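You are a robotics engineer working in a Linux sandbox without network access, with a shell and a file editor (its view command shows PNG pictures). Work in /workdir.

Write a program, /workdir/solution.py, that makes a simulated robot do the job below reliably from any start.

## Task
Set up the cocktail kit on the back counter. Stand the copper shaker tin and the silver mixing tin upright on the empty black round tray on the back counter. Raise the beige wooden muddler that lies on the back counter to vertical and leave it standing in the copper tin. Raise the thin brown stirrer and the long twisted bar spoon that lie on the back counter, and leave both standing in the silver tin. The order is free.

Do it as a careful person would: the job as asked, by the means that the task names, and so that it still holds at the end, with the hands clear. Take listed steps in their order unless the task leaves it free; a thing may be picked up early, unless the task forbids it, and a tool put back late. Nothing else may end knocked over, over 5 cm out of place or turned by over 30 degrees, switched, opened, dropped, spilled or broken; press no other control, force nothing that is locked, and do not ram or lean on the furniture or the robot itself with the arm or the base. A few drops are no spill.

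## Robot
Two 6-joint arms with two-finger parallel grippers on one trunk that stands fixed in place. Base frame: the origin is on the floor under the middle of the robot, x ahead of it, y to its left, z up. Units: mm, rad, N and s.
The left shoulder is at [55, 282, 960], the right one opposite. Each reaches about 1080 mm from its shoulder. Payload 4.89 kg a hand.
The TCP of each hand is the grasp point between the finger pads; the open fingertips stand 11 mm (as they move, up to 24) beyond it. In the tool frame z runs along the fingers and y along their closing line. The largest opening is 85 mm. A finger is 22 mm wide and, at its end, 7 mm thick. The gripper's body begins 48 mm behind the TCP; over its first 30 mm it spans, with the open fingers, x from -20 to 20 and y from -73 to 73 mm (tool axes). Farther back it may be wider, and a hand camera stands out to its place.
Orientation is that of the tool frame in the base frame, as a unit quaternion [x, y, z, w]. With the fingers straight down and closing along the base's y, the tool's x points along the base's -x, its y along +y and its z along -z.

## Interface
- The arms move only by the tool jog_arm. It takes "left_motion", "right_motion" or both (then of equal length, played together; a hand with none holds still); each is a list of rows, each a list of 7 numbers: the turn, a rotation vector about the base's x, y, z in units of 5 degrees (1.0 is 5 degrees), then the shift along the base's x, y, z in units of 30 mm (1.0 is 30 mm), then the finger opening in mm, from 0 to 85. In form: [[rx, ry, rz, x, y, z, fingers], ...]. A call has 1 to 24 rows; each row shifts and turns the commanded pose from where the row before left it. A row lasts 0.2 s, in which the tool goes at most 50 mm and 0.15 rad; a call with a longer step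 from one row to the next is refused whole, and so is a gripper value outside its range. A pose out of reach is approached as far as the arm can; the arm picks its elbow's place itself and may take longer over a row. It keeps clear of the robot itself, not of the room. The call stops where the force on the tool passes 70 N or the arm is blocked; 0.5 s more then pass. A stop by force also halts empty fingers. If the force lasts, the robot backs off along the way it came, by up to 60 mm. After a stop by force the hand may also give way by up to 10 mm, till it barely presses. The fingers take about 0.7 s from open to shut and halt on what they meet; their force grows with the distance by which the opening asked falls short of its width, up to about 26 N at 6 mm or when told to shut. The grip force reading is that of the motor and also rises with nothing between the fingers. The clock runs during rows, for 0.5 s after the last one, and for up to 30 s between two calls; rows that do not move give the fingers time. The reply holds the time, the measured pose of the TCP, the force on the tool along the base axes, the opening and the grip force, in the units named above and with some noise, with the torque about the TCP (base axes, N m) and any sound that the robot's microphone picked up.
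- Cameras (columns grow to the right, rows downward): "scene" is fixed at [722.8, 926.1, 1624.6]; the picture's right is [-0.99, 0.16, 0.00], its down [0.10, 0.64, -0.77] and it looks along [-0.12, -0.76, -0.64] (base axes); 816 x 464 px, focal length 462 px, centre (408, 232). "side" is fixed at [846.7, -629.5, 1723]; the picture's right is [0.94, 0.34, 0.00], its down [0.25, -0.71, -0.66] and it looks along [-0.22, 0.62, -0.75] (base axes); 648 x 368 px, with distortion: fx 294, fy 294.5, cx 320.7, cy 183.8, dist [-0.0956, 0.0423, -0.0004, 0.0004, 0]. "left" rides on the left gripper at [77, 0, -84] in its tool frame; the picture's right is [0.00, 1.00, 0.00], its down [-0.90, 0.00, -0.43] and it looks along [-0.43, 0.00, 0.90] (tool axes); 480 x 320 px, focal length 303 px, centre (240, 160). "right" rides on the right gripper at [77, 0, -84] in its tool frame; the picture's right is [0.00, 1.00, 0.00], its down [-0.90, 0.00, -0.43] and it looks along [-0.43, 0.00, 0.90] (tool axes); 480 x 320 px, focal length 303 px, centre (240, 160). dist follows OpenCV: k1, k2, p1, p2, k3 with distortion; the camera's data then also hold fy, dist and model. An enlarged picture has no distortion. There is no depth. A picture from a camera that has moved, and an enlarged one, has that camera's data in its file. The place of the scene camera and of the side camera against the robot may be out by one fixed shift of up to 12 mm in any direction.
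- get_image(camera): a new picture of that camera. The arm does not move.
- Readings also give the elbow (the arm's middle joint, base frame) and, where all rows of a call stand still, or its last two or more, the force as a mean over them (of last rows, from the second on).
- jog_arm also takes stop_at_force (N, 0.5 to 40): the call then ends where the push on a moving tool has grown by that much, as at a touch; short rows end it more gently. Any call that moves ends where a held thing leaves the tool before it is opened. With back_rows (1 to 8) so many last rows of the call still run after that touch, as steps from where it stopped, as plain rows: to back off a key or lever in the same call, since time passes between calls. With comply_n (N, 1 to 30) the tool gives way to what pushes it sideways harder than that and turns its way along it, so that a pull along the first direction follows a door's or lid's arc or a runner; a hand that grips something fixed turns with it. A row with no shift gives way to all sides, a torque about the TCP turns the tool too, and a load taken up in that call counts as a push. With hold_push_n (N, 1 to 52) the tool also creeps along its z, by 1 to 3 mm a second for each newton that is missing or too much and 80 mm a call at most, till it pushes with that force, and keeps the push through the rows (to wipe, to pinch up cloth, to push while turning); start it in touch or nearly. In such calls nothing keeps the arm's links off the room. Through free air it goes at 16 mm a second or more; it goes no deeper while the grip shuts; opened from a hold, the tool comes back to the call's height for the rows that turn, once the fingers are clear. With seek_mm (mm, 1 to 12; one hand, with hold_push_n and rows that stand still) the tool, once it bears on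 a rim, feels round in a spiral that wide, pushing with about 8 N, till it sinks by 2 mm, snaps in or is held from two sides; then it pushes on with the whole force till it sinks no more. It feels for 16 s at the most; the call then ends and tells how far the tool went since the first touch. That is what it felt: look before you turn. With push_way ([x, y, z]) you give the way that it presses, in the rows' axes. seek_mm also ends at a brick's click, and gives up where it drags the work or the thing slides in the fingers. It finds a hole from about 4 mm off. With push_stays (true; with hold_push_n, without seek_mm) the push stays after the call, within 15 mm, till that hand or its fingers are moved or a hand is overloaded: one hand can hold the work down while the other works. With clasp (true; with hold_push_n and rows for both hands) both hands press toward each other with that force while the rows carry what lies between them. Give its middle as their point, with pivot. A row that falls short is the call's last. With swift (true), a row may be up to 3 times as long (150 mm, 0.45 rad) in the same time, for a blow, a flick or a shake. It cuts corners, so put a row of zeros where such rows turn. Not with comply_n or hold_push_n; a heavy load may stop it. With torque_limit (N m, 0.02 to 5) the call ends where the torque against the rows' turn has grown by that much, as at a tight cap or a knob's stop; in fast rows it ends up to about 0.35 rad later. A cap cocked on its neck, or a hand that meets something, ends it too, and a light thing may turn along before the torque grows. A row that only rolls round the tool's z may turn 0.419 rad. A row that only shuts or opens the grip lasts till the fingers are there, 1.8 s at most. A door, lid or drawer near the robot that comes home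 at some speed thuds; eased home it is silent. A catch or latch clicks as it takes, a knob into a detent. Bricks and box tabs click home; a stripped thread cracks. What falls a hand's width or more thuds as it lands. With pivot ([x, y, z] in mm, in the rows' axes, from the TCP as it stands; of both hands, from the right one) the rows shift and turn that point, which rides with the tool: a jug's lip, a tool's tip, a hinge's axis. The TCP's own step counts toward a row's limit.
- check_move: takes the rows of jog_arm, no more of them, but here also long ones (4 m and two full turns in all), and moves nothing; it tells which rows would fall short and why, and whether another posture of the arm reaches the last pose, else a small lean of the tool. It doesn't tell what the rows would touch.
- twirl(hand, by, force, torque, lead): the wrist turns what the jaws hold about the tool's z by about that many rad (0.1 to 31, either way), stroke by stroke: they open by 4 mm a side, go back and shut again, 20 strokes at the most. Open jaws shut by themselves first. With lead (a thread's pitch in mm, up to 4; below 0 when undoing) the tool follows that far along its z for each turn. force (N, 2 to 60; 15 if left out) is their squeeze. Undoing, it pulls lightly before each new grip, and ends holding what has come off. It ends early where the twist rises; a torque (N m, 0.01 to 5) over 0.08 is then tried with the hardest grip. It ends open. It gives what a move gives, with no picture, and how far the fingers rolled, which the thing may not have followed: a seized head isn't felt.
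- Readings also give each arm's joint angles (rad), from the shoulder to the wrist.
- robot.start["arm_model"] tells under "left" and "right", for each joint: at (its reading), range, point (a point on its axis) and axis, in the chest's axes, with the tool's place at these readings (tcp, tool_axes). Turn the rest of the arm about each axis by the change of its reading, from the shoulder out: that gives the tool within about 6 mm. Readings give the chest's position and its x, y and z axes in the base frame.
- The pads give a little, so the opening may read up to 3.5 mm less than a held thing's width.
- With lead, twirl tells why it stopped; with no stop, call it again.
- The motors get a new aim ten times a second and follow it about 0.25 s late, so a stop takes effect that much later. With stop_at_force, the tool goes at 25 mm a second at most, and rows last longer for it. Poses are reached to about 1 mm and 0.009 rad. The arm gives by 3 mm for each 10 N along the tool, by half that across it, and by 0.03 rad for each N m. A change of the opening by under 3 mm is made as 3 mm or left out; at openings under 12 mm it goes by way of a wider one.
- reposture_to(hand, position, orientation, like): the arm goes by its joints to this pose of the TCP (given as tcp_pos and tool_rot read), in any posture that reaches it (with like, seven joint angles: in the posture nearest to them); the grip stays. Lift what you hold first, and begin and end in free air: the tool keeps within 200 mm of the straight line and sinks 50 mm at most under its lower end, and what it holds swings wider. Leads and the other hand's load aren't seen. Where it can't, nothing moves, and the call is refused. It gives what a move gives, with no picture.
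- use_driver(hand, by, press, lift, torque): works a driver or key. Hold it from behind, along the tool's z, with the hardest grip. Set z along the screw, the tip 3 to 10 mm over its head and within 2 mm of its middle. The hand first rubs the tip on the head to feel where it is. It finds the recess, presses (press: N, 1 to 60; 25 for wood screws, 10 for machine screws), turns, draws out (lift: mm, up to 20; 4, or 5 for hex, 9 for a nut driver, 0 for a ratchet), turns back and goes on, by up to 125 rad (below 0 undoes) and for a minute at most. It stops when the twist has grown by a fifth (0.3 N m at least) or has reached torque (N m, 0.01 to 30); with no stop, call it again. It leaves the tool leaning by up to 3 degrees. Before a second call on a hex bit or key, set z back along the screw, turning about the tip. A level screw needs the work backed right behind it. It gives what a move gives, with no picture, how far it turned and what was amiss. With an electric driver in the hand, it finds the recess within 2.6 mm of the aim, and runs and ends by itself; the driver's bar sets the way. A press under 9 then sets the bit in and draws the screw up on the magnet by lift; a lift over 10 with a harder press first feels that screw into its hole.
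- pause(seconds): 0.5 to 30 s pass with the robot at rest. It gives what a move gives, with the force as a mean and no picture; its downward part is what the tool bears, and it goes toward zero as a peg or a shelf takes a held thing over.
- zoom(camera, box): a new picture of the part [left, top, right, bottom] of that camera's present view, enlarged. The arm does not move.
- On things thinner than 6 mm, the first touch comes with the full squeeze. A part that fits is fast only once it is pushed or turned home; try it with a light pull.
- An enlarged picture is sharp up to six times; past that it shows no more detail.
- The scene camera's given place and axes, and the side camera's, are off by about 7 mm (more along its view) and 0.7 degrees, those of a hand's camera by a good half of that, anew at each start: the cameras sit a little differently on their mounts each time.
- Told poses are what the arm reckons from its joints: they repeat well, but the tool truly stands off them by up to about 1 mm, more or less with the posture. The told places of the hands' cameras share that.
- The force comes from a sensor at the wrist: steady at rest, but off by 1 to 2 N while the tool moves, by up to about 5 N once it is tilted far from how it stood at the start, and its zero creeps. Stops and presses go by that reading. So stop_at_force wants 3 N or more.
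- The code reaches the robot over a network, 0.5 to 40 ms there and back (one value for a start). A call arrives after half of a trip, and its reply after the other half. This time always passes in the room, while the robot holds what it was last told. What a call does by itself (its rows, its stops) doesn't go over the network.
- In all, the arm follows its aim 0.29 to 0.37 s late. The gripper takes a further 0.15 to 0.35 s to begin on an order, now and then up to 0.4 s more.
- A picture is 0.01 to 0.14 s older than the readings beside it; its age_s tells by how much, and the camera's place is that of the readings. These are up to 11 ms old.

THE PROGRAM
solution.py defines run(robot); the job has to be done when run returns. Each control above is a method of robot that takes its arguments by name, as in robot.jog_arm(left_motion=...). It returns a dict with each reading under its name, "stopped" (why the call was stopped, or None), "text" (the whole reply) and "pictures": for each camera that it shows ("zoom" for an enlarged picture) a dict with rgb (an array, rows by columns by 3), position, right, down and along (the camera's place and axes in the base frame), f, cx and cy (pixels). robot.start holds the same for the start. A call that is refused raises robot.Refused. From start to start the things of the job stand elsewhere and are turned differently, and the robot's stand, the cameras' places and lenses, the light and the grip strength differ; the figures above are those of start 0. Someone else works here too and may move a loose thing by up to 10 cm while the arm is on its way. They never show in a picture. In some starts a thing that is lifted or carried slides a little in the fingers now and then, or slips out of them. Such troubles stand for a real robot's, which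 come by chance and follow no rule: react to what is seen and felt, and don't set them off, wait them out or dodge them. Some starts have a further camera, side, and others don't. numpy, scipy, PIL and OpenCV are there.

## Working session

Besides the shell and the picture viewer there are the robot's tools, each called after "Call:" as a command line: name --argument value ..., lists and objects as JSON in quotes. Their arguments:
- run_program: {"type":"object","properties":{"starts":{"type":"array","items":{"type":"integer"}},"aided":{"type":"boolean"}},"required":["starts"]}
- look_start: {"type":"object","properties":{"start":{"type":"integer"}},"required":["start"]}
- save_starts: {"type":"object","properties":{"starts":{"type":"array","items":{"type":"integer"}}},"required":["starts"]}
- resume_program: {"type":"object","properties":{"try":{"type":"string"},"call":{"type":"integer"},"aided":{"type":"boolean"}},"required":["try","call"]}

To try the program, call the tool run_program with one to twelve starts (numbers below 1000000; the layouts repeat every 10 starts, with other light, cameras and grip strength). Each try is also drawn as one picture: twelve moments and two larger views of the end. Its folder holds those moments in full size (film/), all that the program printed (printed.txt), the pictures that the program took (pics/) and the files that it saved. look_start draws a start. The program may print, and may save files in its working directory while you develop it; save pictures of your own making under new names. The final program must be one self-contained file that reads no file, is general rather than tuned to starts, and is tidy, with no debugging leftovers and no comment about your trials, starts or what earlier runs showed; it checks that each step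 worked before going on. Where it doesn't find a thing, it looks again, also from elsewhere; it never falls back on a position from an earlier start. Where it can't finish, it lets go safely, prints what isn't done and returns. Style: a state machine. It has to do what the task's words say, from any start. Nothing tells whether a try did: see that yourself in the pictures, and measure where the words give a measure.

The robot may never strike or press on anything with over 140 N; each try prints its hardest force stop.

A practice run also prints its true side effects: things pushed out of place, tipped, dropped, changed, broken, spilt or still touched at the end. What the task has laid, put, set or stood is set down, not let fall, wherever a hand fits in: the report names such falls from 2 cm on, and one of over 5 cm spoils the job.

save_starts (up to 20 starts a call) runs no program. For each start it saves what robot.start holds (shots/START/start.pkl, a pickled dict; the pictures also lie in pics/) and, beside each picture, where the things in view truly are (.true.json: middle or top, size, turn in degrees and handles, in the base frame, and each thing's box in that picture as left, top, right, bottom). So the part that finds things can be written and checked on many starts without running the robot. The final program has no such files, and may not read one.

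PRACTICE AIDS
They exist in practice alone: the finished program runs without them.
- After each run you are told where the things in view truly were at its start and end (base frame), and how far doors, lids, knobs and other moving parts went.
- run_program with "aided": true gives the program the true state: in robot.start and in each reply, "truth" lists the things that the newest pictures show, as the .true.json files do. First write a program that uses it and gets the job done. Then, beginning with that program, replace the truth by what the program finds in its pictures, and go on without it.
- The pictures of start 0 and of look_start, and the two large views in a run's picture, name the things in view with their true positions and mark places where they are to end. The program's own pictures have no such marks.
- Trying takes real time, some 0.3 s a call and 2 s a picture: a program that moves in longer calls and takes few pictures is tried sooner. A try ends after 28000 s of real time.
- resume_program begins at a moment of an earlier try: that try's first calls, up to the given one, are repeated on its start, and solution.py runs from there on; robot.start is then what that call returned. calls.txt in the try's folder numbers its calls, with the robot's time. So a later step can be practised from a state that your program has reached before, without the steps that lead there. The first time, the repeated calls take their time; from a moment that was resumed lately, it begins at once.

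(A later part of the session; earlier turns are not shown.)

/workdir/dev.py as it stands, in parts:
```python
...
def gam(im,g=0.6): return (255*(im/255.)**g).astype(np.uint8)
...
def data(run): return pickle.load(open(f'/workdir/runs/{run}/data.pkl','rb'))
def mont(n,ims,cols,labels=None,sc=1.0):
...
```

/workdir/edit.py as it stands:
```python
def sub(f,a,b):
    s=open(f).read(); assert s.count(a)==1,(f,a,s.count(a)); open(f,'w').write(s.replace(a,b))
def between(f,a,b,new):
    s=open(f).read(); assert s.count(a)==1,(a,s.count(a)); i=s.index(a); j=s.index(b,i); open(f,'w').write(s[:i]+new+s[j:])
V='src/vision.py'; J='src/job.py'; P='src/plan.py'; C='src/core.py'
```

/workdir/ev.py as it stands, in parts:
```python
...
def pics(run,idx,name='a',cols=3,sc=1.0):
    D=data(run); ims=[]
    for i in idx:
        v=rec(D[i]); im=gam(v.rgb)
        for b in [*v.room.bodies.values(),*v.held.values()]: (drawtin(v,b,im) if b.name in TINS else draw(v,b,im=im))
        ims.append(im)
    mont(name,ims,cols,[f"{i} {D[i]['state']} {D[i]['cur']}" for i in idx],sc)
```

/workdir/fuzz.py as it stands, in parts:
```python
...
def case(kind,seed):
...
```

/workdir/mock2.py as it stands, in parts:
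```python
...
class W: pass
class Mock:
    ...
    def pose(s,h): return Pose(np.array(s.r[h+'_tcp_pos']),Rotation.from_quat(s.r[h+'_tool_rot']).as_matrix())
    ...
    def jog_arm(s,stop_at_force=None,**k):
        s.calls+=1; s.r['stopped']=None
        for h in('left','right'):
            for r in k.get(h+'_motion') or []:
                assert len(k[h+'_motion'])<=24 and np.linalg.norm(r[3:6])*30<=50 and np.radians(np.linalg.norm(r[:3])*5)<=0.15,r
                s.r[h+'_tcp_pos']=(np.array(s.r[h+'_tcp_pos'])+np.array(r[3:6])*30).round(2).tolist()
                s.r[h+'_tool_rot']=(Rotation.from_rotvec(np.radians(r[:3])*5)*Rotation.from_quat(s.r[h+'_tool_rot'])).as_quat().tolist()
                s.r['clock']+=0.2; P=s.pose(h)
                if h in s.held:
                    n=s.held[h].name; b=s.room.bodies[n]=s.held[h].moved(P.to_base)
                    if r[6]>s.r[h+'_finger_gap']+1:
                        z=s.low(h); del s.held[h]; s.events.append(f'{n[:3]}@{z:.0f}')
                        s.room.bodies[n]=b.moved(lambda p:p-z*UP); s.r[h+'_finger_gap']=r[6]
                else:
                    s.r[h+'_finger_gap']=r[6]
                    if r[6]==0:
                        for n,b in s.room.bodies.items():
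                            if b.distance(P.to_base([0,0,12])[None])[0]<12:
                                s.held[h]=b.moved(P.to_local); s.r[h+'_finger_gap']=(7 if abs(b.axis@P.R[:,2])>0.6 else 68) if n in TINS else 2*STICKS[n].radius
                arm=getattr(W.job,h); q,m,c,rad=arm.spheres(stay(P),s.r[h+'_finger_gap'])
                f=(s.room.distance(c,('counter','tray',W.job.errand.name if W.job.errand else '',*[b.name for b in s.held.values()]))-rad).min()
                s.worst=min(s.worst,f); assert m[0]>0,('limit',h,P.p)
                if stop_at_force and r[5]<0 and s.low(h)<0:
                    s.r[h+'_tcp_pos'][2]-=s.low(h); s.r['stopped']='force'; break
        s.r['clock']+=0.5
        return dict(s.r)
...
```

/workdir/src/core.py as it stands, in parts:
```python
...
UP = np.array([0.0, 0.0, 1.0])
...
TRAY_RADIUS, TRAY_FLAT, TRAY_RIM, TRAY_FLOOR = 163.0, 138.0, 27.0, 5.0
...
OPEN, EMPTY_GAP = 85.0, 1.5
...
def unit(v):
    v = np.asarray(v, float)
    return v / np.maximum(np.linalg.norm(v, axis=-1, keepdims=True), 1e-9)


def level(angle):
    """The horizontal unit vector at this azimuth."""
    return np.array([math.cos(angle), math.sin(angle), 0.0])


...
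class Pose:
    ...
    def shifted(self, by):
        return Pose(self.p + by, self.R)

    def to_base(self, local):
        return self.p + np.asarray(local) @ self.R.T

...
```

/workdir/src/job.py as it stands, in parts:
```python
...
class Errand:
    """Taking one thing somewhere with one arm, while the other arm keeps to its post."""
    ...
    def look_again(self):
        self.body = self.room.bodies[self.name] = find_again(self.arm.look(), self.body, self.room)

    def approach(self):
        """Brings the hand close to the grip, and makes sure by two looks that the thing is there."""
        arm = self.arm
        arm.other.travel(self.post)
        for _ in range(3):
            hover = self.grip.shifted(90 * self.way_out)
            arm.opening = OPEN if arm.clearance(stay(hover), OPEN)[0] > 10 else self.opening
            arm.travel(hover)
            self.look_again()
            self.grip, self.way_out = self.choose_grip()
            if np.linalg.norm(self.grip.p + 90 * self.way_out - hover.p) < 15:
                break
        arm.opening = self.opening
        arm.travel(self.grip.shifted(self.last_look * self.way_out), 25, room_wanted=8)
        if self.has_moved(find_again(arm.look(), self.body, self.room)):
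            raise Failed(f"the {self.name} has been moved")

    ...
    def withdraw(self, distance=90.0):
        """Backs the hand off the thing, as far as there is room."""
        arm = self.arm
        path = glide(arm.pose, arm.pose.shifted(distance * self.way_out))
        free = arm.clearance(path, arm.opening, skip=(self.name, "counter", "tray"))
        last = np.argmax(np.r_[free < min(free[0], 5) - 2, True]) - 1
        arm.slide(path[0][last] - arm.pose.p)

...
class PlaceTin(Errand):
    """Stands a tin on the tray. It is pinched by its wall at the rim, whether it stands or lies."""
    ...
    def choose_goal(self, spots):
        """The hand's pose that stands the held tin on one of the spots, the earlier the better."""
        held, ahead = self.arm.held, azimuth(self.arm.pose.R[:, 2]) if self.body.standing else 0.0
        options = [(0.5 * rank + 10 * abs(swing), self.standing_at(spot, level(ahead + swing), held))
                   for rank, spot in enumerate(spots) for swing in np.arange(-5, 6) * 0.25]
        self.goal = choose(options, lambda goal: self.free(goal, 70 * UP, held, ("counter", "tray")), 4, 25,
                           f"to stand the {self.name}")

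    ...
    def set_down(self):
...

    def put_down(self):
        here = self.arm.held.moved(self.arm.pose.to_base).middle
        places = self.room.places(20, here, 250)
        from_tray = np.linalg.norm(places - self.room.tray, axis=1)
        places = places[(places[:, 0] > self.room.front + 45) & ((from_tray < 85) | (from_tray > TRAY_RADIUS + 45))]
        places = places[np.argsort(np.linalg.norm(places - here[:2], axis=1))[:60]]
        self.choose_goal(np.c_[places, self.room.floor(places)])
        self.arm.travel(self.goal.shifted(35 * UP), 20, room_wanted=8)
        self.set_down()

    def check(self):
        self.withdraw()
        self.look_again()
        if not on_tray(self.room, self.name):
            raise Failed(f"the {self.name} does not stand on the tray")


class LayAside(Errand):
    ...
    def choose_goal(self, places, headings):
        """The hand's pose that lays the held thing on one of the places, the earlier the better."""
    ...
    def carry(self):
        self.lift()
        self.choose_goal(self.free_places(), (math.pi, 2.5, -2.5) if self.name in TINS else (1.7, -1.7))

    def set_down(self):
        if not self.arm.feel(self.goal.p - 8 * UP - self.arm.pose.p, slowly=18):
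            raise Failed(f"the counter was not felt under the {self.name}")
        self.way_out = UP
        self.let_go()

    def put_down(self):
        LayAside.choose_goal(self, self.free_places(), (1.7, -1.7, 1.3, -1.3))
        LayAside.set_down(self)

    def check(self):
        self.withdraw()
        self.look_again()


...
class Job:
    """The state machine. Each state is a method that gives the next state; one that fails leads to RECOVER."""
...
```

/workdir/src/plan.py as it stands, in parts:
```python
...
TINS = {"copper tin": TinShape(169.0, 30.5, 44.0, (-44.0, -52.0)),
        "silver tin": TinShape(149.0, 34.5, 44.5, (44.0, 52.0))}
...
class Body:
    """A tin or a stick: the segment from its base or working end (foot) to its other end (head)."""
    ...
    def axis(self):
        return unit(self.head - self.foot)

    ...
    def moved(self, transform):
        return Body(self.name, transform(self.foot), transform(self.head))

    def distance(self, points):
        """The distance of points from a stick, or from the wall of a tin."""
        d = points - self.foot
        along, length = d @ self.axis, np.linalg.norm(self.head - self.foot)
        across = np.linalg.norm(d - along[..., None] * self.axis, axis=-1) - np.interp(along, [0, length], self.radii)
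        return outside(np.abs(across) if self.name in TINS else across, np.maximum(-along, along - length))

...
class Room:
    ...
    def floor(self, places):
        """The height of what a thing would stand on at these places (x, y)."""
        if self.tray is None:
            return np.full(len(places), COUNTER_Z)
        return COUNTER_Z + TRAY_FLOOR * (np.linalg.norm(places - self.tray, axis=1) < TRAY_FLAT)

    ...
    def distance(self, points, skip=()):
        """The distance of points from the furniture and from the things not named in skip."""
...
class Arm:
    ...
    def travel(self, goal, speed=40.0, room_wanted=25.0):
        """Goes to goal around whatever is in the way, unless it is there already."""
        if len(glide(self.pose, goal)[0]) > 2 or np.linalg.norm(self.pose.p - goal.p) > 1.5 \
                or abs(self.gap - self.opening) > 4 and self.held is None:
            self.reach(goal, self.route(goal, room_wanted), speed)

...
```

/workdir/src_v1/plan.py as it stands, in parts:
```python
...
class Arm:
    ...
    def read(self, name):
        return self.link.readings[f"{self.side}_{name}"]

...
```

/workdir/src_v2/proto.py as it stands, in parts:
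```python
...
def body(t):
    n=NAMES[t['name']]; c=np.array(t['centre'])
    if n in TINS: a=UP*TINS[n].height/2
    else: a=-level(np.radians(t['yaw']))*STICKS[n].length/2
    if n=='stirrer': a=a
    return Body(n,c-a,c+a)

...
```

View /workdir/runs/012_start37/film.png

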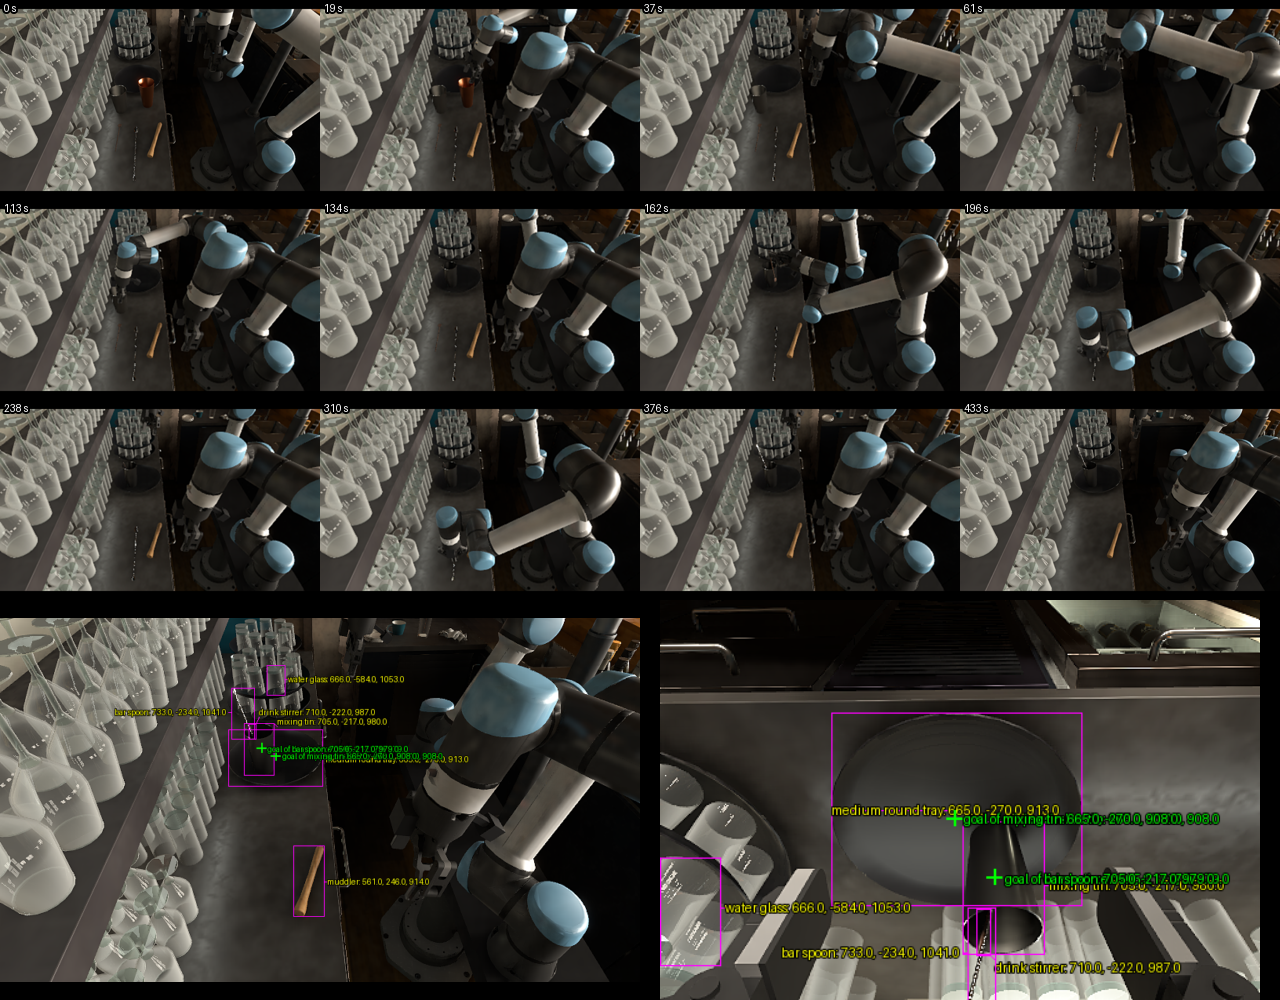

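```bash
cd /workdir && for f in $(grep -l "tin has slid\|tin slipped" runs/0{08,10,12}_*/log.txt runs/0{08,10,12}_*/printed.txt | xargs -n1 dirname | sort -u); do echo "#### $f"; grep -B7 -A9 "FAILED the .* tin has slid\|FAILED the .* tin slipped" $f/log.txt | cut -c1-170; done; echo; grep -h -A1 "find_held_tin" runs/012_*/log.txt | grep find_held | head -60 | cut -c1-100
```

```text
#### runs/010_start27
== GRASP ('PlaceTin', 'silver tin', 'right')
  159.4 r 7 feel [738.1, 57.2, 1038.5] F [0.1, 0.1, 0.1] gap 36.5   
  161.3 r 3  [738.2, 57.2, 1038.6] F [0.9, 0.1, 0.1] gap 6.0   
== CARRY ('PlaceTin', 'silver tin', 'right')
  163.6 r 8  [738.4, 57.5, 1100.0] F [0.0, -0.8, -3.1] gap 4.8   
  pic 27 right
      find_held_tin 0.52/1.0 sil [752, 28, 939]->[754, 17, 1088] 0.4s
FAILED the silver tin has slid in the fingers
== RECOVER ('PlaceTin', 'silver tin', 'right')
  166.0 r 6  [721.7, 65.4, 1093.1] F [0.7, -0.6, -2.4] gap 4.8   
  167.6 r 3 feel [721.1, 64.8, 1070.1] F [0.5, -0.2, -2.3] gap 4.8   
  171.1 r 21 feel [720.9, 65.5, 1057.4] F [-0.2, -1.1, -2.3] gap 4.8 stopped in row 15 (right hand): the force on the tool changed by as much as was asked; the  
  173.1 r 3  [720.9, 65.5, 1057.4] F [0.0, -1.1, -0.8] gap 36.0   
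  175.6 r 9  [720.7, 64.8, 1147.2] F [0.1, -0.4, -0.8] gap 36.0   
== SURVEY None
  178.9 r 13  [481.6, -259.1, 1240.2] F [0.0, 0.2, -0.1] gap 85.2   
  pic 28 left
#### runs/010_start28
  23.0 r 7 feel [625.2, 99.9, 1057.6] F [-0.3, -0.5, -0.6] gap 36.4   
  24.9 r 3  [625.2, 99.9, 1057.8] F [0.0, -0.9, 0.1] gap 7.6   
== CARRY ('PlaceTin', 'copper tin', 'right')
  27.1 r 8  [625.4, 99.9, 1119.8] F [-0.3, -0.7, -3.1] gap 7.6   
  pic 8 right
      find_held_tin 0.49/1.0 cop [642, 63, 961]->[640, 63, 1130] 0.3s
  29.1 r 18  [632.9, -4.1, 1119.9] F [0.0, -0.3, -1.2] gap 0.0 stopped in row 6 (right hand): the held thing left the tool; the commanded pose is now the  
FAILED the copper tin slipped out of the fingers
== RECOVER ('PlaceTin', 'copper tin', 'right')
  31.6 r 9  [632.9, -4.2, 1210.4] F [-0.2, -0.7, -1.2] gap 0.0   
== SURVEY None
  34.2 r 9  [527.3, -259.5, 1239.4] F [-0.4, 0.0, -0.6] gap 85.2   
  pic 9 left
  pic 10 right
  36.9 l 10  [526.8, 170.1, 1239.9] F [-0.6, -0.2, 0.1] gap 85.2   
  pic 11 left
  39.6 l 10  [526.2, 460.6, 1239.9] F [-0.8, -0.2, 0.2] gap 85.2   
#### runs/012_start37
== GRASP ('PlaceTin', 'copper tin', 'right')
  24.1 r 7 feel [585.6, 22.9, 1059.0] F [-0.1, 0.3, 0.6] gap 36.4   
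  25.8 r 3  [585.6, 22.9, 1059.0] F [-0.3, 0.3, 0.5] gap 7.2   
== CARRY ('PlaceTin', 'copper tin', 'right')
  27.3 r 4  [585.5, 22.9, 1088.3] F [-0.3, 0.4, -2.2] gap 5.6   
  pic 8 right
      find_held_tin 0.54/1.0 cop [604, -19, 905]->[606, -16, 1074] 2.0s
FAILED the copper tin has slid in the fingers
== RECOVER ('PlaceTin', 'copper tin', 'right')
  29.1 r 2  [585.9, 29.0, 1119.5] F [-0.2, 0.3, -0.5] gap 0.0 stopped in row 2 (right hand): the held thing left the tool; the commanded pose is now the  
  31.6 r 9  [585.3, 28.8, 1209.8] F [0.0, 0.3, -0.5] gap 0.0   
== SURVEY None
  34.4 r 10  [479.6, -259.5, 1240.0] F [-0.2, 0.1, -0.1] gap 85.2   
  pic 9 left
  pic 10 right
  37.1 l 10  [479.9, 169.5, 1240.0] F [0.5, 0.7, 0.1] gap 85.2   
  pic 11 left
#### runs/012_start38
== GRASP ('PlaceTin', 'silver tin', 'right')
  70.9 r 7 feel [704.1, 28.8, 1039.0] F [-0.4, 0.3, 0.5] gap 36.3   
  72.8 r 3  [704.1, 28.8, 1039.1] F [-0.5, 0.1, 0.8] gap 6.3   
== CARRY ('PlaceTin', 'silver tin', 'right')
  74.2 r 4  [704.0, 29.0, 1068.7] F [-0.6, 0.4, -2.1] gap 5.9   
  pic 19 right
      find_held_tin 0.54/1.0 sil [723, -10, 915]->[722, -11, 1064] 0.3s
FAILED the silver tin has slid in the fingers
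== RECOVER ('PlaceTin', 'silver tin', 'right')
  75.7 r 2  [695.6, 26.9, 1088.0] F [-0.5, 0.0, -1.9] gap 5.9   
  77.3 r 3 feel [695.7, 26.5, 1065.2] F [-0.6, 0.0, -1.3] gap 5.9   
  80.7 r 21 feel [695.4, 26.2, 1053.2] F [-0.4, -0.1, -1.0] gap 5.9 stopped in row 15 (right hand): the force on the tool changed by as much as was asked; the  
  82.4 r 3  [695.4, 26.2, 1053.2] F [-0.4, -0.2, 0.8] gap 35.9   
  84.9 r 9  [695.9, 26.4, 1143.2] F [-0.5, 0.4, 0.2] gap 35.9   
== SURVEY None
  87.8 r 11  [528.7, -260.5, 1240.1] F [-0.5, 0.7, 0.5] gap 85.1   
  pic 20 left

      find_held_tin 0.49/1.0 cop [601, 33, 931]->[600, 31, 1100] 0.5s
      find_held_tin 0.54/1.0 cop [618, -317, 953]->[619, -316, 1122] 0.7s
      find_held_tin 0.49/1.0 sil [712, 103, 931]->[711, 102, 1080] 0.6s
      find_held_tin 0.42/1.0 sil [707, -214, 953]->[707, -214, 1102] 0.9s
      find_held_tin 0.50/1.0 cop [629, 34, 929]->[625, 33, 1098] 1.0s
      find_held_tin 0.55/1.0 cop [633, -323, 953]->[635, -323, 1122] 0.6s
      find_held_tin 0.49/1.0 sil [773, 16, 928]->[772, 13, 1077] 0.8s
      find_held_tin 0.47/1.0 sil [724, -220, 953]->[724, -218, 1102] 0.7s
      find_held_tin 0.46/1.0 cop [586, 55, 929]->[586, 56, 1098] 1.8s
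      find_held_tin 0.54/1.0 cop [664, -270, 953]->[663, -271, 1122] 0.4s
      find_held_tin 0.45/1.0 sil [645, 92, 929]->[645, 92, 1078] 0.3s
      find_held_tin 0.44/1.0 sil [759, -167, 953]->[753, -169, 1102] 0.5s
      find_held_tin 0.53/1.0 cop [618, -6, 929]->[618, -6, 1098] 0.5s
      find_held_tin 0.60/1.0 cop [669, -325, 953]->[667, -326, 1122] 0.6s
      find_held_tin 0.53/1.0 sil [764, -24, 929]->[763, -23, 1078] 0.6s
      find_held_tin 0.51/1.0 sil [755, -222, 952]->[755, -222, 1101] 0.4s
      find_held_tin 0.54/1.0 cop [604, -19, 905]->[606, -16, 1074] 2.0s
      find_held_tin 0.49/1.0 sil [759, 21, 930]->[758, 19, 1079] 0.4s
      find_held_tin 0.44/1.0 sil [707, -218, 953]->[708, -216, 1102] 0.4s
      find_held_tin 0.48/1.0 cop [643, 65, 929]->[641, 63, 1098] 0.5s
      find_held_tin 0.59/1.0 cop [678, -321, 953]->[669, -323, 1122] 0.5s
      find_held_tin 0.54/1.0 sil [723, -10, 915]->[722, -11, 1064] 0.3s
      find_held_tin 0.52/1.0 sil [716, -11, 930]->[715, -13, 1079] 0.3s
      find_held_tin 0.47/1.0 sil [757, -219, 953]->[758, -216, 1102] 0.4s
      find_held_tin 0.51/1.0 cop [615, -30, 929]->[616, -29, 1098] 0.5s
      find_held_tin 0.55/1.0 cop [615, -325, 953]->[614, -324, 1122] 0.8s
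      find_held_tin 0.52/1.0 sil [747, 10, 929]->[748, 11, 1078] 0.7s
      find_held_tin 0.50/1.0 sil [703, -220, 953]->[702, -220, 1102] 0.7s
      find_held_tin 0.52/1.0 cop [688, 99, 932]->[688, 98, 1100] 0.5s
      find_held_tin 0.55/1.0 cop [679, -251, 953]->[678, -249, 1122] 0.5s
      find_held_tin 0.45/1.0 sil [851, 63, 930]->[831, 56, 1077] 0.9s
      find_held_tin 0.44/1.0 sil [772, -146, 953]->[768, -146, 1102] 0.4s
      find_held_tin 0.54/1.0 cop [568, 72, 930]->[568, 71, 1099] 0.4s
      find_held_tin 0.58/1.0 cop [590, -399, 953]->[587, -399, 1122] 1.2s
      find_held_tin 0.53/1.0 sil [705, 17, 929]->[705, 17, 1078] 0.8s
      find_held_tin 0.51/1.0 sil [676, -296, 952]->[678, -296, 1101] 0.9s
      find_held_tin 0.47/1.0 cop [634, 52, 930]->[631, 53, 1099] 0.9s
      find_held_tin 0.52/1.0 cop [648, -250, 953]->[648, -250, 1122] 0.6s
      find_held_tin 0.42/1.0 sil [812, 115, 929]->[810, 113, 1078] 0.4s
      find_held_tin 0.43/1.0 sil [752, -142, 952]->[736, -146, 1100] 0.3s
      find_held_tin 0.46/1.0 cop [599, 28, 930]->[598, 29, 1099] 0.5s
      find_held_tin 0.53/1.0 cop [616, -321, 953]->[616, -321, 1122] 0.7s
      find_held_tin 0.46/1.0 sil [765, 126, 929]->[765, 126, 1078] 0.6s
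      find_held_tin 0.46/1.0 sil [703, -217, 954]->[704, -217, 1103] 0.7s
      find_held_tin 0.52/1.0 cop [626, 31, 931]->[627, 31, 1100] 1.5s
      find_held_tin 0.54/1.0 cop [633, -327, 953]->[632, -327, 1122] 0.5s
      find_held_tin 0.49/1.0 sil [772, 9, 931]->[772, 11, 1080] 0.4s
      find_held_tin 0.40/1.0 sil [721, -225, 952]->[723, -224, 1101] 0.6s
```

```bash
cd /workdir && cat > t20.py <<'E'
from ev import *
pics('012_start37',[6,7,8],cols=3)
E
python3 t20.py; grep -n "def data" -A6 dev.py; cat runs/012_start37/calls.txt | sed -n 1,30p | cut -c1-200
```

```text
39:def data(run): return pickle.load(open(f'/workdir/runs/{run}/data.pkl','rb'))
40-def mont(n,ims,cols,labels=None,sc=1.0):
41-    ims=[cv2.resize(i,None,fx=sc,fy=sc,interpolation=cv2.INTER_AREA) if sc!=1 else i.copy() for i in ims]
42-    H=max(i.shape[0] for i in ims);W=max(i.shape[1] for i in ims)
43-    M=np.zeros((H*((len(ims)+cols-1)//cols),W*cols,3),np.uint8)
44-    for k,i in enumerate(ims):
45-        if labels: cv2.putText(i,str(labels[k]),(3,12),0,0.42,(255,255,0))
1 3.0 s jog_arm
2 5.1 s jog_arm
3 5.1 s get_image
4 5.1 s get_image
5 7.8 s jog_arm
6 7.9 s get_image
7 10.6 s jog_arm
8 13.1 s jog_arm
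9 13.1 s get_image
10 19.2 s jog_arm
11 19.2 s get_image
12 21.1 s jog_arm
13 21.2 s get_image
14 24.1 s jog_arm
15 25.8 s jog_arm
16 27.3 s jog_arm
17 27.3 s get_image
18 29.1 s jog_arm
19 31.6 s jog_arm
20 34.4 s jog_arm
21 34.4 s get_image
22 34.4 s get_image
23 37.1 s jog_arm
24 37.2 s get_image
25 39.9 s jog_arm
26 42.2 s jog_arm
27 42.2 s get_image
28 55.4 s jog_arm
29 55.5 s get_image
30 57.8 s jog_arm
```

View /workdir/v/a.png

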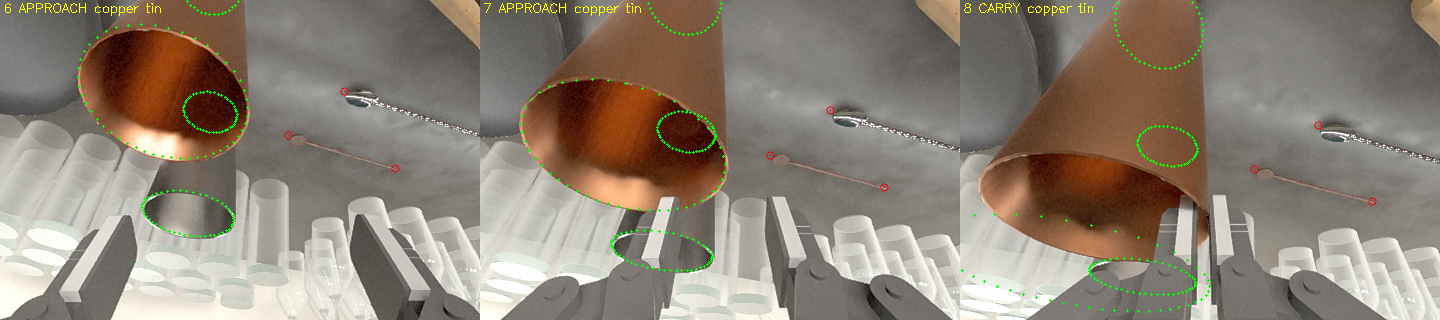

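```bash
cd /workdir
grep -B48 -A14 "FAILED the stirrer is not seen in line" runs/012_start41/log.txt | cut -c1-150
```

```text
      find_again sil [676, -296, 905]->[676, -296, 1054]
== CHOOSE None
== APPROACH ('StandStick', 'stirrer', 'left')
  71.0 r 12  [647.9, -462.8, 1308.1] F [-0.7, 1.3, 0.3] gap 36.0   
  74.6 l 15  [713.8, 247.9, 1014.0] F [-0.4, 0.1, 0.1] gap 85.2   
  pic 16 left
      find_again sti [728, 409, 902]->[712, 239, 902]
  76.2 l 5  [712.5, 250.4, 963.1] F [0.1, 0.2, 0.5] gap 26.5   
  pic 17 left
      find_again sti [725, 408, 902]->[709, 238, 902]
== GRASP ('StandStick', 'stirrer', 'left')
  78.1 l 5 feel [712.4, 250.7, 930.8] F [-0.6, 0.1, 0.4] gap 26.5   
  80.3 l 9 feel [713.3, 250.5, 924.1] F [-0.1, 0.1, 0.7] gap 26.5 stopped in row 8 (left hand): the force on the tool changed by as much as was asked;
  81.9 l 3  [713.2, 250.5, 924.5] F [-0.4, 0.4, 1.5] gap 18.5   
  83.8 l 3  [713.6, 250.5, 924.6] F [1.2, 0.1, 2.9] gap 13.5   
  85.2 l 3  [713.2, 250.5, 924.6] F [0.4, 0.2, 0.8] gap 10.0   
  87.4 l 3  [713.1, 250.5, 924.5] F [-0.7, 0.2, 3.0] gap 6.5   
  89.0 l 3  [713.1, 250.5, 924.5] F [0.2, 0.3, 0.1] gap 4.0   
== CARRY ('StandStick', 'stirrer', 'left')
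  90.6 l 5  [713.5, 250.5, 968.6] F [-0.4, 0.0, -0.3] gap 4.0   
  95.1 l 19  [645.3, -52.0, 1111.1] F [-2.1, 3.6, 0.4] gap 4.0   
  97.3 l 8  [645.0, -52.2, 1269.8] F [-2.3, 2.8, 0.7] gap 4.0   
  100.1 l 11  [673.1, -294.5, 1272.1] F [-1.6, 2.5, 0.7] gap 4.0   
  pic 18 right
      find_standing_tin 0.53/1.0 sil [673, -293, 905]->[673, -293, 1054] 0.1s
      find_again sil [673, -293, 905]->[673, -293, 1054]
      find_held_stick 0.29/1.0 sti [662, -288, 1112]->[692, -305, 1280] 0.1s
  101.4 r 2  [672.9, -500.2, 1315.0] F [-1.0, 1.4, 0.7] gap 36.0   
  pic 19 right
      find_standing_tin 0.49/1.0 sil [674, -292, 905]->[674, -292, 1054] 0.1s
      find_again sil [674, -292, 905]->[674, -292, 1054]
      find_held_stick 0.24/1.0 sti [659, -285, 1113]->[694, -305, 1279] 0.1s
  102.7 r 2  [644.7, -458.1, 1308.5] F [-0.7, 1.6, 0.6] gap 36.0   
  pic 20 right
      find_standing_tin 0.54/1.0 sil [673, -294, 905]->[673, -294, 1054] 0.1s
      find_again sil [673, -294, 905]->[673, -294, 1054]
      find_held_stick 0.29/1.0 sti [662, -287, 1113]->[692, -304, 1280] 0.1s
  103.9 r 2  [673.3, -501.2, 1314.5] F [-0.8, 1.8, 0.3] gap 36.0   
  pic 21 right
      find_standing_tin 0.50/1.0 sil [674, -293, 905]->[674, -293, 1054] 0.1s
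      find_again sil [674, -293, 905]->[674, -293, 1054]
      find_held_stick 0.24/1.0 sti [658, -286, 1113]->[694, -305, 1279] 0.1s
  105.2 r 2  [644.3, -459.5, 1308.8] F [-0.5, 1.4, 0.7] gap 36.0   
  pic 22 right
      find_standing_tin 0.53/1.0 sil [673, -292, 905]->[673, -292, 1054] 0.1s
      find_again sil [673, -292, 905]->[673, -292, 1054]
      find_held_stick 0.29/1.0 sti [661, -287, 1113]->[692, -304, 1280] 0.1s
  107.2 r 2  [672.4, -499.4, 1315.4] F [-0.6, 1.6, 0.9] gap 36.0   
FAILED the stirrer is not seen in line with the silver tin
== RECOVER ('StandStick', 'stirrer', 'left')
  110.0 l 11  [645.4, -51.6, 1269.7] F [-2.7, 3.2, 0.9] gap 4.0   
  112.2 l 8  [645.1, -51.5, 1110.6] F [-2.3, 3.3, 1.5] gap 4.0   
  115.8 l 15  [638.1, -6.8, 1037.1] F [-0.2, 0.5, -0.6] gap 4.0   
  119.2 l 14  [631.3, 34.8, 969.4] F [0.0, -0.3, -0.1] gap 4.0   
  121.2 l 5 feel [631.5, 34.9, 934.0] F [0.1, 0.0, 0.4] gap 4.0   
  123.9 l 15 feel [631.6, 34.7, 924.6] F [-0.1, 0.1, 1.0] gap 4.0 stopped in row 11 (left hand): the force on the tool changed by as much as was asked
  125.5 l 3  [631.6, 34.7, 924.6] F [-0.1, -0.2, 0.2] gap 26.0   
  127.9 l 9  [631.8, 34.7, 1014.7] F [0.0, -0.2, -0.7] gap 26.0   
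== SURVEY None
  131.7 l 16  [480.4, 459.7, 1239.9] F [-0.2, -0.4, -0.4] gap 85.2   
  136.4 r 16  [480.8, -260.6, 1239.2] F [1.0, -0.5, -0.6] gap 85.2   
  pic 23 left
  pic 24 right
```

```bash
cd /workdir && cat > t21.py <<'E'
from fuzz import *
import fuzz
og=Errand.take
def take(s,a,b,h):
    print('take',type(s).__name__,s.arm.side,a,b,s.arm.gap,s.grip.p.round(),s.grip.R[:,2].round(2),s.body.foot.round(),s.body.head.round(),file=sys.stderr); og(s,a,b,h)
Errand.take=take
Job.TRIES=2
for seed in (0,10,23,35,28): print(seed,case('fallen',seed)[:2],file=sys.stderr)
E
python3 t21.py 2>&1 | grep -v "StandStick" | cut -c1-220
```

```text
take LayAside left 45.0241610738255 83.04026845637584 0.0 [795.  90. 930.] [ 0. -0. -1.] [754. 108. 934.] [891.  48. 944.]
take LayAside left 45.0241610738255 83.04026845637584 0.0 [790.  99. 930.] [ 0. -0. -1.] [749. 117. 934.] [886.  59. 945.]
0 (['GRASP: the fingers did not get hold of the silver tin', 'GRASP: the fingers did not get hold of the silver tin', 'Not done: silver tin, stirrer, bar spoon.'], ['sil depth 222 y 78 fromtray [ 98. 277.] yaw -0.41'])
take LayAside right 45.0241610738255 83.04026845637584 0.0 [ 779. -147.  935.] [-0. -0. -1.] [ 796. -106.  940.] [ 740. -244.  949.]
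take LayAside right 45.0241610738255 83.04026845637584 0.0 [ 774. -146.  935.] [-0. -0. -1.] [ 789. -103.  940.] [ 739. -243.  949.]
10 (['GRASP: the fingers did not get hold of the silver tin', 'GRASP: the fingers did not get hold of the silver tin', 'Not done: silver tin, stirrer, bar spoon.'], ['sil depth 168 y -175 fromtray [44. 24.] yaw -1.96'])
take LayAside right 40.913609467455615 76.18934911242603 0.0 [ 674. -273.  935.] [-0.28 -0.31 -0.91] [ 637. -305.  936.] [ 764. -195.  949.]
take LayAside right 40.913609467455615 76.18934911242603 0.0 [ 670. -272.  936.] [-0.31 -0.29 -0.91] [ 634. -306.  936.] [ 757. -191.  950.]
take PlaceTin right 2.5 16 7 [ 730.  150. 1039.] [ 0.22  0.15 -0.96] [762. 122. 900.] [ 762.  122. 1050.]
take PlaceTin right 2.5 16 7 [ 713.  155. 1039.] [ 0.22  0.15 -0.96] [745. 127. 900.] [ 745.  127. 1049.]
23 (['GRASP: the fingers did not get hold of the copper tin', 'GRASP: the fingers did not get hold of the copper tin', 'CARRY: there is no room to stand the silver tin', 'CARRY: there is no room to stand the silver tin',
take LayAside left 40.913609467455615 76.18934911242603 68 [617. 329. 927.] [ 0. -0. -1.] [573. 340. 930.] [737. 298. 944.]
take LayAside left 40.913609467455615 76.18934911242603 68 [699. 540. 927.] [-0.  0. -1.] [744. 540. 930.] [576. 540. 944.]
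take PlaceTin right 2.5 16 7 [ 707.  149. 1039.] [ 0.25  0.08 -0.96] [731. 114. 900.] [ 731.  114. 1050.]
35 (['Not done: copper tin, muddler.'], ['cop depth 105 y 319 fromtray [-60. 539.] yaw -0.25'])
28 (['Not done: silver tin, stirrer, bar spoon.'], ['sil depth 278 y 0 fromtray [113. 270.] yaw -1.35'])
```

```bash
cd /workdir && cat > t20.py <<'E'
from ev import *
D=data('012_start41'); ims=[]
for i in (18,19):
    im=gam(D[i]['pic']['rgb']); ims.append(cv2.resize(im,None,fx=1.6,fy=1.6,interpolation=cv2.INTER_CUBIC))
mont('a',ims,2)
E
python3 t20.py; grep -h "find_held_stick" runs/0{08,10,12}_*/log.txt | awk '{print $3, $2}' | sort | awk '{a[$1]=a[$1]" "substr($2,1,4)} END {for (k in a) print k, a[k]}'
```

```text
sti  0.24 0.24 0.29 0.29 0.29 0.55 0.64 0.64 0.65 0.65 0.68 0.68 0.68 0.68 0.70 0.70 0.70 0.70 0.71 0.71 0.71 0.72 0.72 0.72 0.73 0.74 0.74 0.74 0.74 0.74 0.75 0.76 0.77 0.82 0.83 0.85 0.85 0.86 0.86 0.89 0.90 0.91
mud  0.48 0.48 0.49 0.49 0.52 0.54 0.55 0.57 0.58 0.58 0.58 0.59 0.60 0.60 0.60 0.60 0.62 0.62 0.66 0.66 0.66 0.66 0.66 0.67 0.67 0.68 0.70 0.70 0.75 0.78 0.81 0.82 0.83 0.83 0.84 0.85
bar  0.54 0.54 0.55 0.56 0.56 0.57 0.57 0.57 0.58 0.58 0.58 0.58 0.59 0.59 0.59 0.60 0.60 0.60 0.60 0.60 0.61 0.61 0.61 0.62 0.63 0.63 0.63 0.63 0.64 0.64 0.75 0.86 0.86 0.86 0.88 0.88 0.89 0.89 0.89 0.90 0.90
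```

View /workdir/v/a.png

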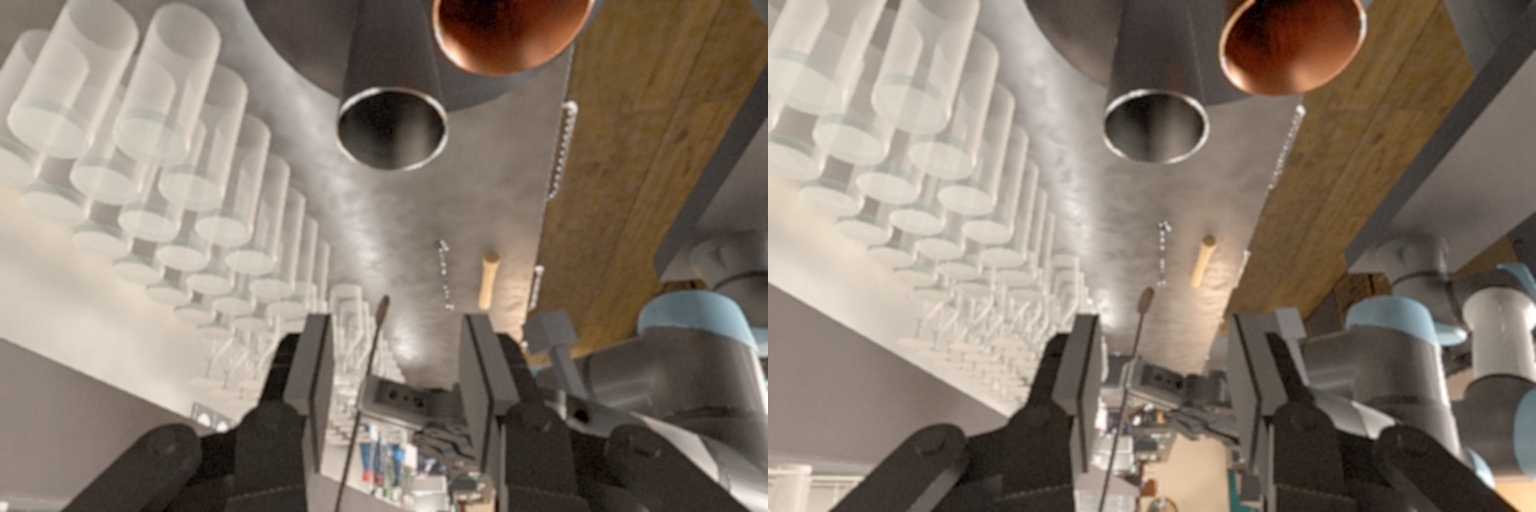

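```bash
cd /workdir && cp -r src src_v3 && python3 - <<'E'
from edit import *
sub(J,'''        arm = self.arm
        arm.other.travel(self.post)
        for _ in range(3):
            hover''','''        arm = self.arm
        arm.other.opening = OPEN
        arm.other.travel(self.post)
        for _ in range(3):
            hover''')
between(J,'''    def put_down(self):
        here = self.arm.held''','''    def check(self):
        self.withdraw()
        self.look_again()
        if not on_tray''','''    def put_down(self):
        """Stands the tin straight under where it hangs or else, if that is no level place, on the nearest one."""
        arm, room = self.arm, self.room
        tin = arm.held.moved(arm.pose.to_base)
        places = np.vstack([tin.foot[:2], room.places(20, tin.middle, 250)])
        spots, from_tray = np.c_[places, room.floor(places)], np.linalg.norm(places - room.tray, axis=1)
        flat = (places[:, 0] > room.front + 35) & ((from_tray < 90) | (from_tray > TRAY_RADIUS + 35))
        if flat[0] and tin.axis[2] > 0.98:
            self.goal = arm.pose.shifted(spots[0] - tin.foot)
        else:
            self.choose_goal(sorted(spots[flat], key=lambda spot: np.linalg.norm(spot - tin.middle))[:60])
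            arm.travel(self.goal.shifted(self.leeway * UP), 20, room_wanted=8)
        self.set_down()

''')
sub('mock2.py','''if b.distance(P.to_base([0,0,12])[None])[0]<12:''','''if b.distance(P.to_base([0,0,12])[None])[0]<12 or n in TINS and not b.standing and np.linalg.norm(P.to_base([0,0,12])-b.foot-45*b.axis)<32:''')
E
cat > t22.py <<'E'
from mock2 import *
for k in (3,8,0):
    m=Mock(k); W.job=j=Job(m); j.room.front=m.room.front; j.room.tray=m.room.tray
    for a in (j.left,j.right): a.travel(a.home)
    print('F',m.room.front,'tray',m.room.tray)
    S=TINS['copper tin']
    for depth in (110,170):
      for y in range(-50,601,100):
        row=''
        for yaw in np.radians(np.arange(0,360,22.5)):
            ax=unit(level(yaw)+S.taper*UP); f=np.array([m.room.front+depth,y,0])-ax*S.height/2; f[2]=900+S.foot
            j.room.bodies={'copper tin':Body('copper tin',f,f+ax*S.height)}
            c=''
            for a in (j.right,j.left):
                try: PlaceTin(a,'copper tin'); c+=a.side[0]
                except Failed: c+='.'
            row+=c+' '
        print(depth,f'{y:4d}',row,flush=True)
E
timeout 560 python3 t22.py
```

```text
F 500 tray [ 665. -270.]
110  -50 .. .. .. .. r. r. r. r. r. r. r. r. r. .. .. .. 
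110   50 .. .. .. .. .. r. r. r. r. r. r. r. r. .. .. .. 
110  150 .. .. .. .. .. r. r. r. r. r. r. r. r. r. r. .. 
110  250 .. .. .. .. .. .. r. r. r. r. r. r. r. r. r. .. 
110  350 .. .. .. .. .. .. .. r. r. r. r. r. r. r. r. .. 
110  450 .. .. .. .. .. .. .. .. r. r. r. r. r. r. r. .. 
110  550 .. .. .. .. .. .. .. .. .. r. r. r. r. .. .. .. 
170  -50 .. .. .. .. r. r. r. r. r. r. r. r. .. .. .. .. 
170   50 .. .. .. .. .. r. r. r. r. r. r. r. .. .. .. .. 
170  150 .. .. .. .. .. .. r. r. r. r. r. r. r. r. .. .. 
170  250 .. .. .. .. .. .. r. r. r. r. r. r. r. r. .. .. 
170  350 .. .. .. .. .. .. .. r. r. r. r. r. r. r. .. .. 
170  450 .. .. .. .. .. .. .. .. r. r. r. r. r. r. .. .. 
170  550 .. .. .. .. .. .. .. .. .. .. r. r. .. .. .. .. 
F 550 tray [ 715. -270.]
110  -50 .. .. .. .. r. r. r. r. r. r. r. r. r. .. .. .. 
110   50 .. .. .. .. .. r. r. r. r. r. r. r. r. .. .. .. 
110  150 .. .. .. .. .. .. r. r. r. r. r. r. r. r. r. .. 
110  250 .. .. .. .. .. .. r. r. r. r. r. r. r. r. r. .. 
110  350 .. .. .. .. .. .. .. r. r. r. r. r. r. r. r. .. 
110  450 .. .. .. .. .. .. .. .. r. r. r. r. r. r. .. .. 
110  550 .. .. .. .. .. .. .. .. .. .. r. r. r. .. .. .. 
170  -50 .. .. .. .. .. r. r. r. r. r. r. r. .. .. .. .. 
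170   50 .. .. .. .. .. r. r. r. r. r. r. r. .. .. .. .. 
170  150 .. .. .. .. .. .. r. r. r. r. r. r. r. r. .. .. 
```

```bash
cd /workdir && python3 - <<'E'
from edit import *
sub(J,"(math.pi, 2.5, -2.5) if self.name in TINS else (1.7, -1.7))","(-2.3, -1.9) if self.name in TINS else (1.7, -1.7))")
E
(timeout 560 python3 fuzz.py fallen 0 25 > v/fz1.txt 2>&1 &) ; timeout 560 python3 fuzz.py fallen 25 50 > v/fz2.txt 2>&1; sleep 10; cat v/fz1.txt v/fz2.txt | cut -c1-250
```

```text
fallen failed 0 of 25
28 sil depth 278 y 0 fromtray [113. 270.] yaw -1.35 |  1 Not done: silver tin, stirrer, bar spoon. worst 4 mud@-0
34 cop depth 186 y -321 fromtray [ 56. -48.] yaw -2.17 | CARRY: there is no room to lay the copper tin down 2 The cocktail kit is set up. worst 3 cop@0 cop@-0 sil@0 sti@1 mud@0 bar@0
35 cop depth 105 y 319 fromtray [-60. 539.] yaw -0.25 |  1 Not done: copper tin, muddler. worst 3 cop@0 cop@0 cop@0 cop@0 cop@0 cop@0 cop@0
42 cop depth 179 y -217 fromtray [ 36. -20.] yaw -1.09 |  1 Not done: copper tin, muddler. worst 3 cop@0 cop@0 cop@0 cop@0 cop@0 cop@0 cop@0
fallen failed 3 of 25
```

```bash
cd /workdir && cat > t23.py <<'E'
import glob,re,numpy as np
FR={0:600,1:500,2:550,3:500,4:550,5:550,6:550,7:500,8:550,9:500}
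for f in sorted(glob.glob('runs/0*_start*/log.txt')):
    if not re.search('runs/0(08|10|11|12|1[3-9]|2)',f): continue
    s=int(f.split('start')[1].split('/')[0]); L=open(f).read().split('\n'); last={}; F=FR[s%10]; pend=None
    for i,l in enumerate(L):
        if l.startswith('== GRASP'): 
            n=l.split("'")[3][:3]; last.pop(n,None)
        m=re.search(r'(find_again|find_stick_on_counter|find_standing_tin).*?(cop|sil|mud|sti|bar) (\[.*?\])->(\[.*?\])',l)
        if not m: continue
        sc=re.search(r' (\d\.\d\d)/',l)
        if sc and float(sc.group(1))<0.4: continue
        a,b=np.array(eval(m.group(3))),np.array(eval(m.group(4))); c=(a+b)/2; n=m.group(2)
        if n in last and np.linalg.norm(last[n][0]-c)>25:
            o=last[n]; print(f[5:17],n,'depth %d->%d'%(o[0][0]-F,c[0]-F),'y %d->%d'%(o[0][1],c[1]),'d %d'%np.linalg.norm(o[0]-c),'yaw %.2f->%.2f'%(o[1],np.arctan2(*(b-a)[1::-1])))
        last[n]=(c,np.arctan2(*(b-a)[1::-1]))
E
python3 t23.py
```

```text
008_start14/ bar depth 116->141 y 205->207 d 25 yaw -2.99->-2.99
008_start14/ bar depth 138->112 y 208->205 d 26 yaw -3.00->-3.01
008_start14/ bar depth 112->141 y 205->210 d 29 yaw -3.01->-3.00
008_start16/ sil depth 211->276 y -25->34 d 87 yaw 0.00->0.00
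008_start16/ sil depth 206->127 y -219->-187 d 89 yaw 0.00->-3.01
008_start16/ cop depth 114->140 y -324->-240 d 99 yaw 0.00->1.96
008_start16/ sil depth 122->-6 y -194->537 d 742 yaw -3.01->-3.11
008_start17/ cop depth 100->120 y -18->48 d 68 yaw 0.00->0.00
010_start27/ cop depth 97->143 y -18->59 d 89 yaw 0.00->0.00
010_start28/ mud depth 75->-2 y 213->-304 d 523 yaw -0.66->1.60
010_start28/ mud depth -2->95 y -304->241 d 554 yaw 1.60->-0.67
011_start21/ sti depth 220->224 y 323->292 d 31 yaw -1.66->-1.65
011_start21/ sti depth 224->218 y 292->233 d 59 yaw -1.65->-1.66
011_start23/ cop depth 175->165 y 158->151 d 61 yaw 1.45->1.34
011_start23/ cop depth 165->173 y 151->157 d 58 yaw 1.34->1.45
011_start23/ cop depth 173->143 y 157->125 d 64 yaw 1.45->1.44
011_start23/ cop depth 143->162 y 125->143 d 29 yaw 1.44->1.33
011_start23/ cop depth 162->173 y 143->157 d 63 yaw 1.33->1.45
011_start23/ cop depth 173->164 y 157->155 d 61 yaw 1.45->1.33
011_start23/ cop depth 164->173 y 155->158 d 62 yaw 1.33->1.45
011_start23/ mud depth 35->180 y 235->160 d 163 yaw -1.28->-1.74
011_start23/ cop depth 173->161 y 158->146 d 64 yaw 1.45->1.31
011_start23/ cop depth 161->173 y 146->158 d 63 yaw 1.31->1.45
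011_start23/ cop depth 173->163 y 158->155 d 61 yaw 1.45->1.33
011_start23/ cop depth 163->173 y 155->158 d 61 yaw 1.33->1.45
011_start23/ cop depth 173->166 y 158->160 d 57 yaw 1.45->1.32
011_start23/ cop depth 166->173 y 160->158 d 57 yaw 1.32->1.46
011_start23/ cop depth 173->167 y 158->163 d 50 yaw 1.46->1.33
011_start23/ cop depth 167->173 y 163->158 d 51 yaw 1.33->1.46
011_start23/ cop depth 173->161 y 158->145 d 64 yaw 1.46->1.32
011_start23/ cop depth 161->173 y 145->158 d 64 yaw 1.32->1.45
011_start23/ cop depth 173->165 y 158->154 d 51 yaw 1.45->1.31
011_start23/ cop depth 165->174 y 154->158 d 53 yaw 1.31->1.45
011_start23/ cop depth 174->166 y 158->160 d 58 yaw 1.45->1.32
011_start23/ cop depth 166->173 y 160->158 d 56 yaw 1.32->1.44
011_start23/ cop depth 173->164 y 158->152 d 61 yaw 1.44->1.32
011_start23/ cop depth 164->173 y 152->158 d 62 yaw 1.32->1.45
011_start23/ cop depth 173->165 y 158->158 d 58 yaw 1.45->1.33
011_start23/ cop depth 165->173 y 158->158 d 57 yaw 1.33->1.45
011_start23/ cop depth 173->163 y 158->156 d 60 yaw 1.45->1.33
011_start23/ cop depth 163->173 y 156->158 d 61 yaw 1.33->1.45
011_start24/ mud depth 229->135 y 29->-88 d 150 yaw -2.99->1.49
011_start24/ bar depth 143->115 y 208->205 d 28 yaw -2.99->0.15
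011_start25/ sti depth 220->92 y 303->202 d 162 yaw -1.68->-1.79
011_start25/ cop depth 7->36 y 223->209 d 52 yaw 1.48->1.44
011_start25/ cop depth 44->11 y 210->175 d 65 yaw 1.60->1.66
011_start25/ sti depth 92->220 y 202->303 d 162 yaw -1.79->-1.68
011_start25/ mud depth 71->77 y 237->293 d 56 yaw 3.04->3.11
011_start25/ cop depth 11->30 y 175->211 d 53 yaw 1.66->1.51
011_start25/ cop depth 30->40 y 211->236 d 28 yaw 1.51->1.47
011_start25/ cop depth 41->8 y 229->198 d 61 yaw 1.50->1.52
011_start25/ cop depth 8->40 y 198->210 d 63 yaw 1.52->1.55
011_start25/ sil depth 166->148 y -202->-203 d 36 yaw -1.80->-1.71
011_start25/ sil depth 148->166 y -203->-204 d 36 yaw -1.71->-1.79
011_start25/ sil depth 166->146 y -204->-225 d 42 yaw -1.79->-1.71
011_start25/ sil depth 146->66 y -225->353 d 584 yaw -1.71->3.03
011_start25/ sil depth 66->166 y 353->-203 d 565 yaw 3.03->-1.80
011_start25/ sil depth 166->146 y -203->-233 d 47 yaw -1.80->-1.70
011_start25/ sil depth 146->62 y -233->352 d 591 yaw -1.70->3.14
011_start26/ cop depth 66->68 y -8->76 d 84 yaw 0.00->0.00
011_start28/ mud depth 76->154 y 213->303 d 119 yaw -0.66->-0.81
011_start28/ sil depth 260->289 y -4->89 d 97 yaw 0.00->0.00
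011_start28/ mud depth 155->144 y 303->279 d 26 yaw -0.81->-1.01
011_start31/ cop depth 68->58 y 69->128 d 59 yaw 0.00->0.00
011_start31/ sti depth 222->250 y 321->128 d 194 yaw -1.67->-2.04
011_start31/ sti depth 250->222 y 128->321 d 194 yaw -2.04->-1.68
011_start31/ sti depth 222->249 y 321->127 d 195 yaw -1.68->-2.04
011_start31/ sti depth 249->223 y 125->320 d 196 yaw -2.04->-1.67
011_start31/ sti depth 223->249 y 320->126 d 195 yaw -1.68->-2.04
011_start32/ sil depth 184->194 y -144->-209 d 65 yaw 0.00->0.00
011_start32/ mud depth 240->258 y 71->17 d 56 yaw 2.87->2.31
012_start33/ sil depth 263->209 y 125->101 d 59 yaw 0.00->0.00
012_start34/ sti depth 233->264 y 353->404 d 60 yaw -2.02->-2.02
012_start34/ sti depth 264->284 y 404->428 d 30 yaw -2.02->-2.02
012_start35/ sil depth 178->94 y 114->93 d 86 yaw 0.00->0.00
012_start36/ mud depth 54->66 y 160->81 d 79 yaw 1.05->1.06
012_start38/ sil depth 259->167 y -4->-10 d 92 yaw 0.00->0.00
012_start44/ sti depth 241->252 y 365->389 d 27 yaw -2.02->-2.03
012_start44/ sti depth 252->236 y 389->352 d 40 yaw -2.03->-2.03
```

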